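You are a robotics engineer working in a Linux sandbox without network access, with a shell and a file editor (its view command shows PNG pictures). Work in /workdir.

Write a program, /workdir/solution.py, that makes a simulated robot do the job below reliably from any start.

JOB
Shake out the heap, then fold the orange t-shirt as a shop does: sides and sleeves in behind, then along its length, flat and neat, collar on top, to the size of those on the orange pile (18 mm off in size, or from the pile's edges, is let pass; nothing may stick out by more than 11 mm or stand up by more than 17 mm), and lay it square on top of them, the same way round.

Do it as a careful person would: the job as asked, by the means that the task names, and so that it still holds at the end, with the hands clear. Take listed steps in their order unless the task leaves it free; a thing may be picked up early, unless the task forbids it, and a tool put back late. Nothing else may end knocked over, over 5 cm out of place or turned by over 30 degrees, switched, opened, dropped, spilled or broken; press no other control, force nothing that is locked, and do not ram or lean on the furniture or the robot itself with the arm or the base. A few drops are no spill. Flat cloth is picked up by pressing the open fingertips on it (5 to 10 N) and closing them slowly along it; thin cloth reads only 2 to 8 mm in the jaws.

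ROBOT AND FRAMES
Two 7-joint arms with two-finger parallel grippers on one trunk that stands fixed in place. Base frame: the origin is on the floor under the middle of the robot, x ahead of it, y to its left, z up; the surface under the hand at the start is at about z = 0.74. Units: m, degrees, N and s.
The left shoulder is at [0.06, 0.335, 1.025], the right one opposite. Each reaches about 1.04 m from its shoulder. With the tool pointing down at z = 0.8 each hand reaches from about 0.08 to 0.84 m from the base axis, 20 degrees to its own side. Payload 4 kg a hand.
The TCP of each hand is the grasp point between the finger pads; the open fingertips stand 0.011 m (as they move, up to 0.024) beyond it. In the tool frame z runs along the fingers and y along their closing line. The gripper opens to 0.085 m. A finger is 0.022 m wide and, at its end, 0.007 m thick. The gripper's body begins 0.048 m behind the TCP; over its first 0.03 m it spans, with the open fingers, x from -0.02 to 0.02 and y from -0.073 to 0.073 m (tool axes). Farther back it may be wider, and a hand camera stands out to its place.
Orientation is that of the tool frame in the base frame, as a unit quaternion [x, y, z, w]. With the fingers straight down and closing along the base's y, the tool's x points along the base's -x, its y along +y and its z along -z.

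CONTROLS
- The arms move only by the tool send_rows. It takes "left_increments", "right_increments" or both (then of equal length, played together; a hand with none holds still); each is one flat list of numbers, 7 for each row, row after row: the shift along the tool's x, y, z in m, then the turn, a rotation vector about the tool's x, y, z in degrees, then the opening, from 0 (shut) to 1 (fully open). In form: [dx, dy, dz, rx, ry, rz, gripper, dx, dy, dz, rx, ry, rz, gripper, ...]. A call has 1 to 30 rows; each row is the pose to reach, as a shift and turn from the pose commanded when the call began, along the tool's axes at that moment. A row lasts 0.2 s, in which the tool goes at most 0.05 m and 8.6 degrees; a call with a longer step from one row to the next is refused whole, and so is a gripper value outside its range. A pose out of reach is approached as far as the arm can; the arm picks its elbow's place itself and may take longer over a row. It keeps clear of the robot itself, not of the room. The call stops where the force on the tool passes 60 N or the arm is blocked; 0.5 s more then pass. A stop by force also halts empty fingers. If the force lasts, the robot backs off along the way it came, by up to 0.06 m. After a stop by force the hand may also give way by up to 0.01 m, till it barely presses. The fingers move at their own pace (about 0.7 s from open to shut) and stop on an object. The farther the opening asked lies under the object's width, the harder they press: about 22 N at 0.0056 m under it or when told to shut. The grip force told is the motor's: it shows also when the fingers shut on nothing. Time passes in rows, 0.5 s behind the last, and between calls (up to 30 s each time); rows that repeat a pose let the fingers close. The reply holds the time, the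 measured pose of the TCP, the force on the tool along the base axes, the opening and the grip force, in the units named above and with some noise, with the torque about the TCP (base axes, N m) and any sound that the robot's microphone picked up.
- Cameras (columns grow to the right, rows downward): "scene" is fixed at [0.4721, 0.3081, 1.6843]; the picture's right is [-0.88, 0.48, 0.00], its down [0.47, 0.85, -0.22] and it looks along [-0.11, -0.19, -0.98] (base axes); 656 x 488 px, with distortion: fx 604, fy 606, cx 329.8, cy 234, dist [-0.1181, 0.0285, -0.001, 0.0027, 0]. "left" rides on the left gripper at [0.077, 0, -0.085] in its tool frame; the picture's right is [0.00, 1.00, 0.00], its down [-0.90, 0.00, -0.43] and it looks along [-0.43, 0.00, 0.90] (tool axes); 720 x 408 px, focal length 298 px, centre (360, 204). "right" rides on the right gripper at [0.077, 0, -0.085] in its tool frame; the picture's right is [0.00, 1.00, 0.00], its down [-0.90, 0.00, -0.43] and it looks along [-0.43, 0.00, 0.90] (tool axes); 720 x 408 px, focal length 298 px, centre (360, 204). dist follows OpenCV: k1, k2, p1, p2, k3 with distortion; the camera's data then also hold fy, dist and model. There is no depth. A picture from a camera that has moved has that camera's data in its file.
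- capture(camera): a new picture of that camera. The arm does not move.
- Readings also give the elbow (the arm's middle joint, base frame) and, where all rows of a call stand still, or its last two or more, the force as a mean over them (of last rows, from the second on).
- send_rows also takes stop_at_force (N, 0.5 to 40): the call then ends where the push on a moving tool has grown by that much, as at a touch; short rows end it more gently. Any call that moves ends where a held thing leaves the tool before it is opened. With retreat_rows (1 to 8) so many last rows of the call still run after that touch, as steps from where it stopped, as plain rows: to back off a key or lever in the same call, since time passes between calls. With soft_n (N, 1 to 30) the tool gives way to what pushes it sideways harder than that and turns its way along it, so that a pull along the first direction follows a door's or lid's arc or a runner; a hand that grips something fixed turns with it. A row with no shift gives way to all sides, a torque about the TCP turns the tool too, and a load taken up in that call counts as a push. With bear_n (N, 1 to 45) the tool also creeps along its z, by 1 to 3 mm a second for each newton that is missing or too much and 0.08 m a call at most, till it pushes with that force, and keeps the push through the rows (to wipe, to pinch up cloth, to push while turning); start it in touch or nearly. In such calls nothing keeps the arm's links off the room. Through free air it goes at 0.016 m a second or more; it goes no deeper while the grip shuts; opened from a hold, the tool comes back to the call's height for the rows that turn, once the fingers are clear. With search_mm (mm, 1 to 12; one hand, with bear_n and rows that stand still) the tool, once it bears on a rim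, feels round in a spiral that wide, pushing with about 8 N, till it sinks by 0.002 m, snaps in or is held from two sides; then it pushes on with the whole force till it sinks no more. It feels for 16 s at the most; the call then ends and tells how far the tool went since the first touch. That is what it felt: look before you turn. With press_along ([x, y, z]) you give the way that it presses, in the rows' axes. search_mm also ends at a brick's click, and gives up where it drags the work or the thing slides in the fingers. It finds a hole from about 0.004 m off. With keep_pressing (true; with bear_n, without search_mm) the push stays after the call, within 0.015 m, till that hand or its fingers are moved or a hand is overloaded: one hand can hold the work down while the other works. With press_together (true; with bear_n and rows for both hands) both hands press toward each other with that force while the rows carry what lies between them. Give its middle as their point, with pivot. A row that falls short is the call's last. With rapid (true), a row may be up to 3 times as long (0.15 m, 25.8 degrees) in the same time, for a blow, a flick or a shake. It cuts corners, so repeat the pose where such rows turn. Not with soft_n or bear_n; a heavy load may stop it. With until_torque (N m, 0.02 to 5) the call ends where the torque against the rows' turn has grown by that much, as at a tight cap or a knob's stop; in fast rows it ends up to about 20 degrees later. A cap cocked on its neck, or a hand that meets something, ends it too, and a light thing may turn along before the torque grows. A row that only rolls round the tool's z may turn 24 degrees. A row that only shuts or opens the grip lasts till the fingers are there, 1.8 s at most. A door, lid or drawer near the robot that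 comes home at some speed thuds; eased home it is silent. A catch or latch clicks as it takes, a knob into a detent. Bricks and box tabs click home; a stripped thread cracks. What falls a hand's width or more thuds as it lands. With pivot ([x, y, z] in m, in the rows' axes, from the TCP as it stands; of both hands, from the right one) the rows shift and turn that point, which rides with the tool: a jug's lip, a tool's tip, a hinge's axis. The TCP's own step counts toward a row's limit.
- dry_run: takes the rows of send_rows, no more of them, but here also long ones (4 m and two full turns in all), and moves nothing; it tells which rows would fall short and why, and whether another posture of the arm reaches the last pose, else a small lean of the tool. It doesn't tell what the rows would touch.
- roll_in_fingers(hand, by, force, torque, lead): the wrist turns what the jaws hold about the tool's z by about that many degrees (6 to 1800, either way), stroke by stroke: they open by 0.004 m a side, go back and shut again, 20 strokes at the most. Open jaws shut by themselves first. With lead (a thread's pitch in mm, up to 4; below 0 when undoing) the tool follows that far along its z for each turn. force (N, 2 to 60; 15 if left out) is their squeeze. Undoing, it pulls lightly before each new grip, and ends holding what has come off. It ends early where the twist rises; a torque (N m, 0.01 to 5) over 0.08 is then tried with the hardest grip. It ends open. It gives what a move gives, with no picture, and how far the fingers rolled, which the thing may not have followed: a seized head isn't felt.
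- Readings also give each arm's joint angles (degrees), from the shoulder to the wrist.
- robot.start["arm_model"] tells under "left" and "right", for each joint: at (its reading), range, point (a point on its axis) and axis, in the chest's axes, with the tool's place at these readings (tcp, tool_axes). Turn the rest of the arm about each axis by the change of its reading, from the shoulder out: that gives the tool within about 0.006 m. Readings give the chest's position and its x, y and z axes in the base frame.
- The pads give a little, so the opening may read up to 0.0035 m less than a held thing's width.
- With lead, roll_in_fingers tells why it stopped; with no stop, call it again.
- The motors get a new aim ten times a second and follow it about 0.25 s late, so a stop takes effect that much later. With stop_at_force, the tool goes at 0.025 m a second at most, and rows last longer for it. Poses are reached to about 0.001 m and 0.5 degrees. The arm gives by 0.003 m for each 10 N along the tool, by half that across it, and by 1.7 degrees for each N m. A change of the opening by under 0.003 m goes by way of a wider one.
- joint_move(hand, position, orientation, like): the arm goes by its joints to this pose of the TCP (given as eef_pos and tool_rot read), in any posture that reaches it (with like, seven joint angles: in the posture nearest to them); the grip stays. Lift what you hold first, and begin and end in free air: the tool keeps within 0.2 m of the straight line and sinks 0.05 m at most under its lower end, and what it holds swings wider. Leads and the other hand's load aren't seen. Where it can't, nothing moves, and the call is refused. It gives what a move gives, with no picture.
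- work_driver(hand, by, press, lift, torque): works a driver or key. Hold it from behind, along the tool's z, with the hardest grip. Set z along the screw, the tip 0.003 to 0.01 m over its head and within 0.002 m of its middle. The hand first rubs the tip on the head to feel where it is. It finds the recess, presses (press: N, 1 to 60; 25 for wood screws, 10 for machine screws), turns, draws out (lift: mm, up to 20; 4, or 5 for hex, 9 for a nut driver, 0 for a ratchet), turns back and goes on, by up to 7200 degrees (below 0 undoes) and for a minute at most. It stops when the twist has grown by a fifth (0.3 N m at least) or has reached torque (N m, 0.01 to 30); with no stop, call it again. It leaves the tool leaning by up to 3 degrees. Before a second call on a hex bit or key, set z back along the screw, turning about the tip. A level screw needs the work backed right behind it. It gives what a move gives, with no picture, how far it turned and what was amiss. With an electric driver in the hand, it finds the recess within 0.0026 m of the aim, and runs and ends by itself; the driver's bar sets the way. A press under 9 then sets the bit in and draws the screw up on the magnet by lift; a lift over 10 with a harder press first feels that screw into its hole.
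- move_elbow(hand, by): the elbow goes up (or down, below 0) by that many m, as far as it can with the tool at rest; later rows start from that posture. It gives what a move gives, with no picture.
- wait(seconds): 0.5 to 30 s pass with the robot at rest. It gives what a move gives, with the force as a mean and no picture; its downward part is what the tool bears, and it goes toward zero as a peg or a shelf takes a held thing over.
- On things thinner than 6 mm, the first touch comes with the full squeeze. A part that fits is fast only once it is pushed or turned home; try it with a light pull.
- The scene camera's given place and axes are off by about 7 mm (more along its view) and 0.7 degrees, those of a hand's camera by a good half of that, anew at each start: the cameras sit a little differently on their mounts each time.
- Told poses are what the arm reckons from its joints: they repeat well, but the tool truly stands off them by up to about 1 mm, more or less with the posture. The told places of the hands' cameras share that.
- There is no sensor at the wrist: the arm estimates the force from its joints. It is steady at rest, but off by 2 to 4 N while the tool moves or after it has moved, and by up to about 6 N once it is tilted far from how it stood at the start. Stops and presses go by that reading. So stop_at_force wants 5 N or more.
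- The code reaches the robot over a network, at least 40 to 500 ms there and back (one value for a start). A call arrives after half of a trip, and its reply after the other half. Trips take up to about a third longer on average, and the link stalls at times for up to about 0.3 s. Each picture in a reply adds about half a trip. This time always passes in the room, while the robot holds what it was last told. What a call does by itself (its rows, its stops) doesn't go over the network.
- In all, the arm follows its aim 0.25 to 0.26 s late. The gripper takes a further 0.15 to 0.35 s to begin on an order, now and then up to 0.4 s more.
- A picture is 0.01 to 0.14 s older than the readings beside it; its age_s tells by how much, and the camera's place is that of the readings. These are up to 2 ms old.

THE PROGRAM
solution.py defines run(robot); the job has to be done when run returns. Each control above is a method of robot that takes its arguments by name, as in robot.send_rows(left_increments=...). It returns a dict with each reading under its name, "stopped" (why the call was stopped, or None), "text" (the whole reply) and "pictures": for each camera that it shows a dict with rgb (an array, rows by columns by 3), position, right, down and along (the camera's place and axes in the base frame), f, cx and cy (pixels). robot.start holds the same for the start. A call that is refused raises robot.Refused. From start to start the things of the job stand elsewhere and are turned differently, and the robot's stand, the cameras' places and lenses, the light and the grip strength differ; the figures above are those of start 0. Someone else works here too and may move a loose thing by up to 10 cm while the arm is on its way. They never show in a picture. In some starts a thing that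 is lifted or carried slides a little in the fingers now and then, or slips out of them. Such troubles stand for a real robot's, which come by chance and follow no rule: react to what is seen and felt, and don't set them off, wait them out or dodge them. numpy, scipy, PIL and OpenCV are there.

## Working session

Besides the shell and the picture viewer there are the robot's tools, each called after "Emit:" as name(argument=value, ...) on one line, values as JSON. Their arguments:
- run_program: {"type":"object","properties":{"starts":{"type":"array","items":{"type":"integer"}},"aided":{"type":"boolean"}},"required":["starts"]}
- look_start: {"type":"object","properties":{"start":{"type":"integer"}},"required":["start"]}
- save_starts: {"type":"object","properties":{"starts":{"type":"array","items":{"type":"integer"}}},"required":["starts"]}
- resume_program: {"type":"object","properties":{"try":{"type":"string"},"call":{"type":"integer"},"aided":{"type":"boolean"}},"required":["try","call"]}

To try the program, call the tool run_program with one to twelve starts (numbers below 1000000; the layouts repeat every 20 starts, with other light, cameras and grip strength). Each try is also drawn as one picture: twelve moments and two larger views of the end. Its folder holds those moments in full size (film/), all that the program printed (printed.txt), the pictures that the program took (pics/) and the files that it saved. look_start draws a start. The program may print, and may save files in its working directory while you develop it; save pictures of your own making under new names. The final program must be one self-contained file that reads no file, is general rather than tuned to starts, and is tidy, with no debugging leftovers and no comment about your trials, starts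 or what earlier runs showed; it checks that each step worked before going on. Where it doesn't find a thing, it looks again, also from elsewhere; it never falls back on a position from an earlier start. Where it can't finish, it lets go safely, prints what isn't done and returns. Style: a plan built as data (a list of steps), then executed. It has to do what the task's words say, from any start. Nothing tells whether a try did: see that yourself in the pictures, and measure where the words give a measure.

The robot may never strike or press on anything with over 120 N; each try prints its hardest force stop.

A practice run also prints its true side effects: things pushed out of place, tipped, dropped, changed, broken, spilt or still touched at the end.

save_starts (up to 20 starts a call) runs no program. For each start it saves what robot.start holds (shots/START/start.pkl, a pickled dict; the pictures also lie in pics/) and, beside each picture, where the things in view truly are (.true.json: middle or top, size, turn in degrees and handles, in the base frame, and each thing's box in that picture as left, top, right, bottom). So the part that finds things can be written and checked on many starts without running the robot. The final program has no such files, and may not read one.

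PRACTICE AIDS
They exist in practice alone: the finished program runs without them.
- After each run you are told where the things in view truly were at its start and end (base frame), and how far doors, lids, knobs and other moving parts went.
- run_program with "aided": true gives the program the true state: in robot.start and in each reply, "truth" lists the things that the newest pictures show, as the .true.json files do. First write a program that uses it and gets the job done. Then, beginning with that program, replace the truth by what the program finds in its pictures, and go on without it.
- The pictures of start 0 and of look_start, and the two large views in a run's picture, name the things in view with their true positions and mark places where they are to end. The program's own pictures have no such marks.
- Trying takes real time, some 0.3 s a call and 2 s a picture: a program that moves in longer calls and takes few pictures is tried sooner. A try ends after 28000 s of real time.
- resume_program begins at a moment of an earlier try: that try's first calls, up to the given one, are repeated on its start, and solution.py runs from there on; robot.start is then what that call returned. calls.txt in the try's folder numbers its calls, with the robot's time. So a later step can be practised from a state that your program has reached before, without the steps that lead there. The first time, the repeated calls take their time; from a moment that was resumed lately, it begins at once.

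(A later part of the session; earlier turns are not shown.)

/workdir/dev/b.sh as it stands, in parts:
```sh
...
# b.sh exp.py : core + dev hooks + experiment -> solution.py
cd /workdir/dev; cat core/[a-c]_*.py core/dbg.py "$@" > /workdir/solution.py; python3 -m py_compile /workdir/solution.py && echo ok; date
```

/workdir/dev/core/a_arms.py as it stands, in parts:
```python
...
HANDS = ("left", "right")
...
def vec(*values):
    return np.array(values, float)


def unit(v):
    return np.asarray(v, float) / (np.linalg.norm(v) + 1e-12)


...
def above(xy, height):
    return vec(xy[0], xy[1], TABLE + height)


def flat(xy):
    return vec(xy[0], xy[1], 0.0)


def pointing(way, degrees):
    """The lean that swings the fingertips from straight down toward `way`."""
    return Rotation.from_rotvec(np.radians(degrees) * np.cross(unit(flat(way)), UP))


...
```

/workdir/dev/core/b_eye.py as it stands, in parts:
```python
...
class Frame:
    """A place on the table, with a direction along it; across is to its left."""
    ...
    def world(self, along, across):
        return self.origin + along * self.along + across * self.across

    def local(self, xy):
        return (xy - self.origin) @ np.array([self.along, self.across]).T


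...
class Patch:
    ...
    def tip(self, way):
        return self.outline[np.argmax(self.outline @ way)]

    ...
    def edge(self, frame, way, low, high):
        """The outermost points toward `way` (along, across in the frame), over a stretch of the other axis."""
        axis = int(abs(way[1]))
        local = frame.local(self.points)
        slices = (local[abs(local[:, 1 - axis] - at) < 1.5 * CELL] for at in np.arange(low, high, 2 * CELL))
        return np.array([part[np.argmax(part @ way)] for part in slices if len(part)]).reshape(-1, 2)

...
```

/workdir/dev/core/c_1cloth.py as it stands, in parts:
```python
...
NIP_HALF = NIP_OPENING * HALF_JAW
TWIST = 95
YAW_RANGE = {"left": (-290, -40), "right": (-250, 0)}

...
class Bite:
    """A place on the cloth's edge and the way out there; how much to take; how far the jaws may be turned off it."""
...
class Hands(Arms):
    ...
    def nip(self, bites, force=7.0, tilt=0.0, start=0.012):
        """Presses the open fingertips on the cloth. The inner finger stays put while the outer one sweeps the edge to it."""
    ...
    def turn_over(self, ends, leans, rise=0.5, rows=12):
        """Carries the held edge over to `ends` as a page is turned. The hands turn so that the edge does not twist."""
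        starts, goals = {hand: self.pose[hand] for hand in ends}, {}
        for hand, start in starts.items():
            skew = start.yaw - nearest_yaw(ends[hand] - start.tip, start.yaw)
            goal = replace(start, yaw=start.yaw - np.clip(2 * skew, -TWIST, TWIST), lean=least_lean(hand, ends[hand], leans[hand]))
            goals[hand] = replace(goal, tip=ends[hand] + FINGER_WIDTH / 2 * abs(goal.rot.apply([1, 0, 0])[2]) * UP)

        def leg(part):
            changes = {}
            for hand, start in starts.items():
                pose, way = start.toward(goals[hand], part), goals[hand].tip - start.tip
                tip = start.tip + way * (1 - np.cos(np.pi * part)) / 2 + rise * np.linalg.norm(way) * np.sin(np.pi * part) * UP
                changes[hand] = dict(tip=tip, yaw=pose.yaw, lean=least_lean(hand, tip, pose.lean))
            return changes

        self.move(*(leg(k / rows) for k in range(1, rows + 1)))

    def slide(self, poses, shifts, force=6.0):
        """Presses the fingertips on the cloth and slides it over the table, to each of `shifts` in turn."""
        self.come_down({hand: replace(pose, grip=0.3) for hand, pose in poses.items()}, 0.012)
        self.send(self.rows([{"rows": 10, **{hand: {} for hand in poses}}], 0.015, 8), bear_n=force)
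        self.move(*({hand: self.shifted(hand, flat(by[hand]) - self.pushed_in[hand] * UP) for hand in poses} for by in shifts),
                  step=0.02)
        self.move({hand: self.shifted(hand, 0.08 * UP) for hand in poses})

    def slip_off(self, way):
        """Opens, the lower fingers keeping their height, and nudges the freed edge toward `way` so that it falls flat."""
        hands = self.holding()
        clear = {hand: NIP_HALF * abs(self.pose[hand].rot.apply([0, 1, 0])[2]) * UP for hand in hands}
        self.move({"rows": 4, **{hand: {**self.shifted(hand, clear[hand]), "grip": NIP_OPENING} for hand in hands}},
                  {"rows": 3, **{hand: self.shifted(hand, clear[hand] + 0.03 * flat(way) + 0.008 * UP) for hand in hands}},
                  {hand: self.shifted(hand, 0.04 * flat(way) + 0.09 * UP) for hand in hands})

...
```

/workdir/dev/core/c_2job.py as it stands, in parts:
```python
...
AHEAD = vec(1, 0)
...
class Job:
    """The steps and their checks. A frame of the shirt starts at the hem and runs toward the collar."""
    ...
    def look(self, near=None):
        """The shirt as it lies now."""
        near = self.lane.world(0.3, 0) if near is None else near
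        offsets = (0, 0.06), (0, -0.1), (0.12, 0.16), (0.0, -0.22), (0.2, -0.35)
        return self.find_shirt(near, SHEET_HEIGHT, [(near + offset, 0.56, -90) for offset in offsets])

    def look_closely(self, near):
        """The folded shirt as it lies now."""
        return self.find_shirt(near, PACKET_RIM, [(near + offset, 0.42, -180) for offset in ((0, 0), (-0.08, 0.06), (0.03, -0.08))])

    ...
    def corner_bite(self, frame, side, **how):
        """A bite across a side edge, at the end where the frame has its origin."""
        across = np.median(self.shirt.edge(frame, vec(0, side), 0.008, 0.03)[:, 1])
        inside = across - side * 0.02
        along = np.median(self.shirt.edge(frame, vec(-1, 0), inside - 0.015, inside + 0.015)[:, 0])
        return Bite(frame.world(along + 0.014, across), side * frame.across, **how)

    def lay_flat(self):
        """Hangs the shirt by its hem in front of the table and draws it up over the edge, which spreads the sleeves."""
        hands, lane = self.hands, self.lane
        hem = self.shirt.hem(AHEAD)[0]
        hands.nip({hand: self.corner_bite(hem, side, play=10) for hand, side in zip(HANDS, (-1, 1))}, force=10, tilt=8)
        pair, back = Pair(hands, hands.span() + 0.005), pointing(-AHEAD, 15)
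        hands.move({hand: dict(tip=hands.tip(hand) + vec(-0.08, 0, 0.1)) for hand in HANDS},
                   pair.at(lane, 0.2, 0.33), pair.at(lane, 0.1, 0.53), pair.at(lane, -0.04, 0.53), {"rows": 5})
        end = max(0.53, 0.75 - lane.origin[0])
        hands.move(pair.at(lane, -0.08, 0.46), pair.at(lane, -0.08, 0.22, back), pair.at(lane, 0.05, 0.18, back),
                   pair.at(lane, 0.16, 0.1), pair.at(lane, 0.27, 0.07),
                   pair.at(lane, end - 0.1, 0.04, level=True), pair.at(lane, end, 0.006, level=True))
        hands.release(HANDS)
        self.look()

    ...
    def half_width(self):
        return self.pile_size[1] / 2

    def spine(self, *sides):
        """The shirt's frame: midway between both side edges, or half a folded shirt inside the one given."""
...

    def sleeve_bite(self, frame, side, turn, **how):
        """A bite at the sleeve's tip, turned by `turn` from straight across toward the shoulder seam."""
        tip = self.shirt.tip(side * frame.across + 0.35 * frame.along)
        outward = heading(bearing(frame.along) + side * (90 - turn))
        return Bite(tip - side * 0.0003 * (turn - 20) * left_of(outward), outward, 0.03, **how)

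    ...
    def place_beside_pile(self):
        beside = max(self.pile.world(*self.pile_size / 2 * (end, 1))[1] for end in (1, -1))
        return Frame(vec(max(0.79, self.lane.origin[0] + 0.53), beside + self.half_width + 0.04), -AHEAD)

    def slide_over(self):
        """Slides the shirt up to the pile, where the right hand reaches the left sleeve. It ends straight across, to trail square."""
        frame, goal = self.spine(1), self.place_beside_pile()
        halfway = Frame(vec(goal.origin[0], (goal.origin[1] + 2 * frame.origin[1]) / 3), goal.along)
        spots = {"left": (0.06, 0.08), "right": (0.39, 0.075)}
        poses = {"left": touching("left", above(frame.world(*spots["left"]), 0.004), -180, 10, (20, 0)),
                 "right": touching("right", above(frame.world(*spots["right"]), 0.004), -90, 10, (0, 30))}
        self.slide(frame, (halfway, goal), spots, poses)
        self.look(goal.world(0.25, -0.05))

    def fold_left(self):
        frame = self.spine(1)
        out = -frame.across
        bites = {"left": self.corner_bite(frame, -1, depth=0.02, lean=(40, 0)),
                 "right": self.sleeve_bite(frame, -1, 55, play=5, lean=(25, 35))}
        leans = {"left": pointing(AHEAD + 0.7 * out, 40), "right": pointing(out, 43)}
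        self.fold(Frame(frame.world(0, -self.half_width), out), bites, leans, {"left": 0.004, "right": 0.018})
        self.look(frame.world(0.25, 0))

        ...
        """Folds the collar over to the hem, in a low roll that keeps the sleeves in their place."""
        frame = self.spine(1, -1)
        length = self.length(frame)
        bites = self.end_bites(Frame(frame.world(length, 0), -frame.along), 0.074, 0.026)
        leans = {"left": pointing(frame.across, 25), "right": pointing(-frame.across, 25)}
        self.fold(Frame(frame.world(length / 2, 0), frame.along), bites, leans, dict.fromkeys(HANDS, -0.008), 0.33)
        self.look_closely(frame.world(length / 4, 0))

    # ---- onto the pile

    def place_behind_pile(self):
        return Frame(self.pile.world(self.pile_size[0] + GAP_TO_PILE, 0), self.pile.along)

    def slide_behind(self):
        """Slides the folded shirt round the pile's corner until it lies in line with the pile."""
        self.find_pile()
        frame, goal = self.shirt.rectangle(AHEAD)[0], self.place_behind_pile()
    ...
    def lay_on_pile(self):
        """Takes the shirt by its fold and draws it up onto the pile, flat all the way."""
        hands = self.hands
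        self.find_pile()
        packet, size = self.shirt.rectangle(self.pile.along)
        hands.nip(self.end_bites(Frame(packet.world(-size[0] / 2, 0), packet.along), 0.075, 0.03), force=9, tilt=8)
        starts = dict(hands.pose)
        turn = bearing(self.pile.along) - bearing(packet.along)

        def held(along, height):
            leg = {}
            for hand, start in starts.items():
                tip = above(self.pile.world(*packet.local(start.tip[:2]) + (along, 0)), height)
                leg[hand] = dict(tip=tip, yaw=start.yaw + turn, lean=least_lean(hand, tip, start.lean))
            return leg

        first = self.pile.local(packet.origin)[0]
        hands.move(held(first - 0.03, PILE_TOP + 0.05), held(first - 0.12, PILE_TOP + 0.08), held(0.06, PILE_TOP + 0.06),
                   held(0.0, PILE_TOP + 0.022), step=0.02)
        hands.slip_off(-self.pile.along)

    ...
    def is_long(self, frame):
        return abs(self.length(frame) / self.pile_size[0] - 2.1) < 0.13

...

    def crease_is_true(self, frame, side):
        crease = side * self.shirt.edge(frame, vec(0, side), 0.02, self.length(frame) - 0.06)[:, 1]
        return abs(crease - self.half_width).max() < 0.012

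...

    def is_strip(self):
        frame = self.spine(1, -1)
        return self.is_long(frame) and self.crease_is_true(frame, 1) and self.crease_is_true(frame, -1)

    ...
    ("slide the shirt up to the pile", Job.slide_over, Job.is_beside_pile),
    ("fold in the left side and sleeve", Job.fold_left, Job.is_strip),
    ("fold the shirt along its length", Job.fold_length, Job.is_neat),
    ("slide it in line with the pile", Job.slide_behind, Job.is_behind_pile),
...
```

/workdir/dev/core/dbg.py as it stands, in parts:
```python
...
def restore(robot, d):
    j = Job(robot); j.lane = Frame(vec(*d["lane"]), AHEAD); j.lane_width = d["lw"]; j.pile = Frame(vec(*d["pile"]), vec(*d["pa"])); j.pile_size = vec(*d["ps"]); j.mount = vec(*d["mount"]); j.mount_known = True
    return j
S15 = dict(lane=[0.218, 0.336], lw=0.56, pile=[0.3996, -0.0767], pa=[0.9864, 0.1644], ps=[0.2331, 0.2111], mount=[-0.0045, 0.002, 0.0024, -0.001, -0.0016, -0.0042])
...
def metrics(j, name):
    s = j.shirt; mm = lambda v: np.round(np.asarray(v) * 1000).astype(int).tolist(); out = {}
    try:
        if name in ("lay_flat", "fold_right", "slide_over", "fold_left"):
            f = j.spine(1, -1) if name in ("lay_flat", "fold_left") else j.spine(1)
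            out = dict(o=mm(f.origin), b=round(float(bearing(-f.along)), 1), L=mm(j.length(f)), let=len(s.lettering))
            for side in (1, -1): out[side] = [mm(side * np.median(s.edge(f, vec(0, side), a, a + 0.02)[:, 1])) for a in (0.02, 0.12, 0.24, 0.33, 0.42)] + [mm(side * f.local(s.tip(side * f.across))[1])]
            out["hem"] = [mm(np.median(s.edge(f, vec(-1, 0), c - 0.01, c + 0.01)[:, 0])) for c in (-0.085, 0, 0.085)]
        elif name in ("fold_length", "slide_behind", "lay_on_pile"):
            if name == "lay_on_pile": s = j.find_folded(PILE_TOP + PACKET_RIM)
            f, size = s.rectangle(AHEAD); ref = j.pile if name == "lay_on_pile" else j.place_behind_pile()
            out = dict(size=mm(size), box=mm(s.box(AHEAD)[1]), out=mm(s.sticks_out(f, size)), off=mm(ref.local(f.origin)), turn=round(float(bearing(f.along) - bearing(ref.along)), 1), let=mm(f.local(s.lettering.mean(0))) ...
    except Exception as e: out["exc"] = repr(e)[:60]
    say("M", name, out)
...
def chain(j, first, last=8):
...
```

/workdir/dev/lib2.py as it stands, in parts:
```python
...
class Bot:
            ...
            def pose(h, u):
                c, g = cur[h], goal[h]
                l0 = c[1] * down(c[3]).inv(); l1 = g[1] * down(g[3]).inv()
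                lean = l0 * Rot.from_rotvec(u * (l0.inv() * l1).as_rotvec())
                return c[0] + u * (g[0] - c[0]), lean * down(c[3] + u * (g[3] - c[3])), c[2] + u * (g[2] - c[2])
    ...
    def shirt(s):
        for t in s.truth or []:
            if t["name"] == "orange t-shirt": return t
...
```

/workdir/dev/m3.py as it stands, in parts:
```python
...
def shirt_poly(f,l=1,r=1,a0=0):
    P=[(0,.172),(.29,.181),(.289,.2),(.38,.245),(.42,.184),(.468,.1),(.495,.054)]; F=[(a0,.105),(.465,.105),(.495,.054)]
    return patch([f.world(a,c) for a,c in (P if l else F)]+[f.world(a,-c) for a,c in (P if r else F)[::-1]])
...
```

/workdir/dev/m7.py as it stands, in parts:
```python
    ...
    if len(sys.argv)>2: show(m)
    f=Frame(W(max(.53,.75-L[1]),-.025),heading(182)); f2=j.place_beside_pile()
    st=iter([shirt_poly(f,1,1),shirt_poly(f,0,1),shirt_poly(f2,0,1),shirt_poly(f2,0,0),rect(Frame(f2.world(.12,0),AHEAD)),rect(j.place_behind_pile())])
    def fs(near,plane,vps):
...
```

View /workdir/tmp/a.jpg

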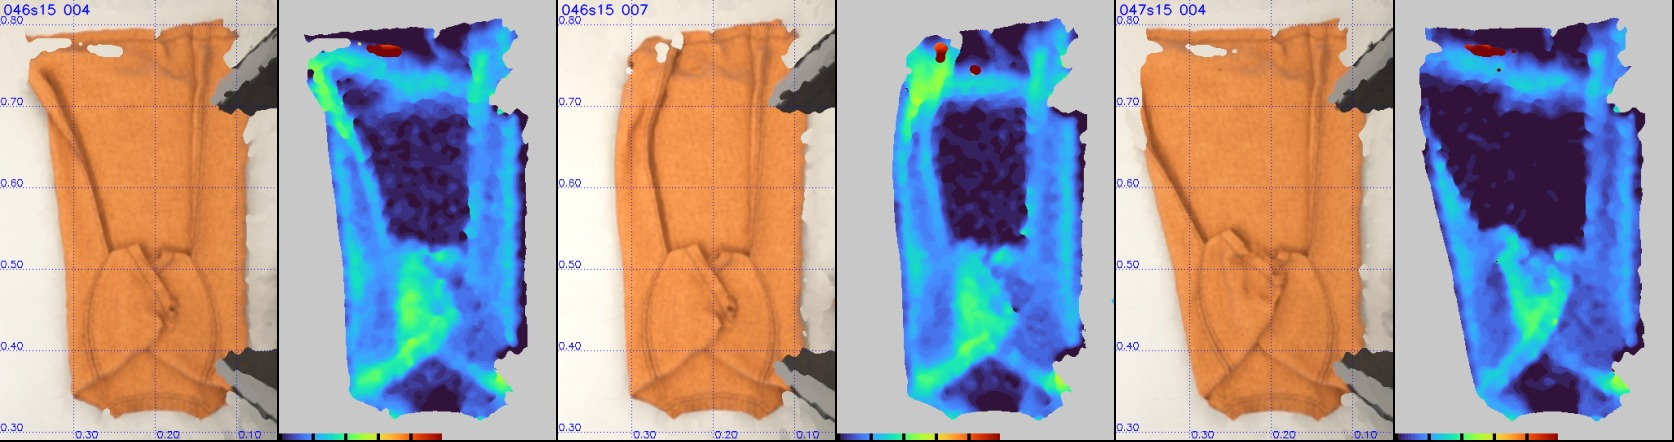

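```bash
cd /workdir/dev; python3 - <<'E'
p='core/c_2job.py'; s=open(p).read()
i=s.index("    def sleeve_bite("); k=s.index("    def slide(self")
s=s[:i]+'''    def sleeve_bite(self, frame, side):
        outward = unit(side * frame.across + 0.3 * frame.along)
        return Bite(self.shirt.tip(outward), outward, 0.03)

    def end_bites(self, frame, places, depth):
        """Bites at two places across the near end, where the frame has its origin, with the hands leaning apart."""
        bites = {}
        for hand, at, lean in zip(HANDS, sorted(places, reverse=True), (-27, 15)):
            along = np.median(self.shirt.edge(frame, vec(-1, 0), at - 0.01, at + 0.01)[:, 0])
            bites[hand] = Bite(frame.world(along, at), -frame.along, depth, 25, (0, lean), -90)
        return bites

    def fold(self, crease, bites, misses, leans=None, rise=0.5):
        """Folds over the line across `crease`, along which the flap points. Each hand misses its mirror image by so much."""
        hands = self.hands
        hands.nip(bites, force=9, tilt=5)
        ends = {}
        for hand in bites:
            out, across = crease.local(hands.tip(hand)[:2])
            ends[hand] = above(crease.world(*vec(-out, across) + misses[hand]), 0.018)
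        hands.turn_over(ends, leans or {hand: hands.pose[hand].lean for hand in bites}, rise)
        hands.slip_off(-crease.along)

    def fold_right(self):
        frame = self.spine(1, -1)
        out = frame.across
        bites = {"left": self.corner_bite(frame, 1, depth=0.02), "right": self.sleeve_bite(frame, 1)}
        leans = {"left": pointing(AHEAD + 1.2 * out, 35), "right": pointing(-out, 15)}
        self.fold(Frame(frame.world(0, self.half_width), out), bites, {"left": (0.0, 0), "right": (0.018, 0)}, leans)
        self.look()

'''+s[k:]
i=s.index("    def fold_left("); k=s.index("    # ---- onto the pile")
s=s[:i]+'''    def fold_left_sleeve(self):
        frame = self.spine(1)
        crease = Frame(frame.world(0.36, -self.half_width), -frame.across)
        self.fold(crease, {"left": self.sleeve_bite(frame, -1)}, {"left": (0.012, 0.008)})
        self.look(frame.world(0.25, 0))

    def fold_left_hem(self):
        """Folds in the hem corner that the sleeve has left lying, and draws the side seam straight by it."""
        frame = self.spine(1)
        if not self.is_strip():
            crease = Frame(frame.world(0, -self.half_width), -frame.across)
            self.fold(crease, {"left": self.corner_bite(frame, -1, depth=0.02)}, {"left": (0.0, -0.01)})
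            self.look(frame.world(0.25, 0))

    def fold_length(self):
        """Folds the collar over to the hem, in a low roll that keeps the sleeves in their place."""
        frame = self.spine(1, -1)
        length = self.length(frame)
        top = Frame(frame.world(length, 0), -frame.along)
        neck = np.mean([top.local(self.shirt.tip(frame.along + side * frame.across / 4))[1] for side in (1, -1)])
        bites = self.end_bites(top, np.clip(neck, -0.012, 0.012) + vec(0.064, -0.064), 0.028)
        self.fold(Frame(frame.world(length / 2, 0), frame.along), bites, {"left": (-0.004, -0.002), "right": (-0.004, 0.002)}, rise=0.33)
        self.look_closely(frame.world(length / 4, 0))

'''+s[k:]
s=s.replace("packet.along), 0.075, 0.03)","packet.along), (0.075, -0.075), 0.03)").replace("max(0.79, self","max(0.78, self").replace("0.75 - lane.origin[0]","0.76 - lane.origin[0]")
s=s.replace("return self.pile_size[1] / 2","return self.pile_size[1] / 2 + 0.001")
s=s.replace('''Slides the shirt up to the pile, where the right hand reaches the left sleeve. It ends straight across, to trail square.''','''Slides the shirt up to the pile, within the right hand's reach. It ends straight across, so the left sleeve trails out flat.''')
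s=s.replace('''    def crease_is_true(self, frame, side):
        crease = side * self.shirt.edge(frame, vec(0, side), 0.02, self.length(frame) - 0.06)[:, 1]
''','''    def crease_is_true(self, frame, side, start=0.02):
        crease = side * self.shirt.edge(frame, vec(0, side), start, self.length(frame) - 0.06)[:, 1]
''').replace('''    def is_strip(self):''','''    def has_sleeves_in(self):
        frame = self.spine(1)
        return self.is_long(frame) and self.crease_is_true(frame, 1) and self.crease_is_true(frame, -1, 0.3)

    def is_strip(self):''').replace('''    ("fold in the left side and sleeve", Job.fold_left, Job.is_strip),
''','''    ("fold in the left sleeve", Job.fold_left_sleeve, Job.has_sleeves_in),
    ("fold in the left side", Job.fold_left_hem, Job.is_strip),
''')
open(p,'w').write(s)
p='core/c_1cloth.py'; s=open(p).read()
s=s.replace("np.clip(2 * skew, -TWIST, TWIST)","2 * skew").replace("TWIST = 95\n","")
open(p,'w').write(s)
p='core/dbg.py'; s=open(p).read()
s=s.replace('"slide_over", "fold_left"):','"slide_over", "fold_left_sleeve", "fold_left_hem"):').replace('name in ("lay_flat", "fold_left")','name in ("lay_flat", "fold_left_hem")').replace("last=8","last=99")
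open(p,'w').write(s)
s=open('m7.py').read()
s=s.replace("shirt_poly(f2,0,0),rect","shirt_poly(f2,0,1),shirt_poly(f2,0,0),rect").replace(".75-L[1]",".76-L[1]"); open('m7.py','w').write(s)
E
cat > x12.py <<'E'
def main(robot):
    j = restore(robot, S15); j.look(vec(0.54, 0.25)); chain(j, 4)
E
sh b.sh x12.py; python3 m7.py 2>&1 | cut -c1-200 | head -30
```

```text
ok
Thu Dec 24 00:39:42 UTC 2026
-- (1, 0.205, 0.35, (0.37, -0.07, 3))
call 27 come_down/nip/fold {'arms': (0.049, 'wrist', 'cam')}
call 28 nip/fold/fold_length {'arms': (0.044, 'wrist', 'cam')}
call 44 slip_off/lay_on_pile {'arms': (0.045, 'wrist', 'cam')}
call 45 photo/is_on_pile {'left j5': (-161.416,)}
142.30000000000004
-- (14, 0.305, 0.31, (0.543, -0.087, 6))
call 27 come_down/nip/fold {'arms': (0.05, 'wrist', 'cam')}
136.20000000000002
-- (5, 0.205, 0.37, (0.414, -0.054, 27))
call 1 photo/look {'left j2': (-1.416,), 'left j3': (-70.24,), 'left j6': (114.834,)}
call 28 nip/fold/fold_length {'arms': (0.048, 'wrist', 'cam')}
call 45 photo/is_on_pile {'left j7': (-174.523,)}
138.89999999999998
-- (3, 0.205, 0.35, (0.393, -0.039, -9))
call 27 come_down/nip/fold {'arms': (0.05, 'wrist', 'cam')}
136.10000000000002
-- (2, 0.205, 0.35, (0.54, -0.03, 20))
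call 28 nip/fold/fold_length {'arms': (0.049, 'wrist', 'cam')}
135.6
-- (4, 0.205, 0.35, (0.5, -0.09, -9))
call 27 come_down/nip/fold {'arms': (0.049, 'wrist', 'cam')}
call 28 nip/fold/fold_length {'arms': (0.044, 'wrist', 'cam')}
136.4
```

```bash
cd /workdir; ls; wc -l dev/core/*.py; ls dev
```

```text
__pycache__
dev
pics
runs
shots
solution.py
start0
tmp
  230 dev/core/a_arms.py
  205 dev/core/b_eye.py
  160 dev/core/c_1cloth.py
  392 dev/core/c_2job.py
   68 dev/core/dbg.py
 1055 total
b.sh
both.sh
core
core_v1
e1.py
e10.py
e11.py
e12.py
e13.py
e2.py
e3.py
e4.py
e5.py
e6.py
e7.py
e8.py
e9.py
hm.py
kin.py
lib0.py
lib1.py
lib2.py
m1.py
m2.py
m3.py
m4.py
m5.py
m6.py
m7.py
mix.py
mk.sh
mock.py
mont.py
pk.py
pv.py
raw.py
seq.py
show.py
t6.py
t7.py
t8.py
tr.py
v.py
vis.py
x1.py
x10.py
x11.py
x12.py
x2.py
x3.py
x4.py
x5.py
x6.py
x7.py
x8.py
x9.py
```

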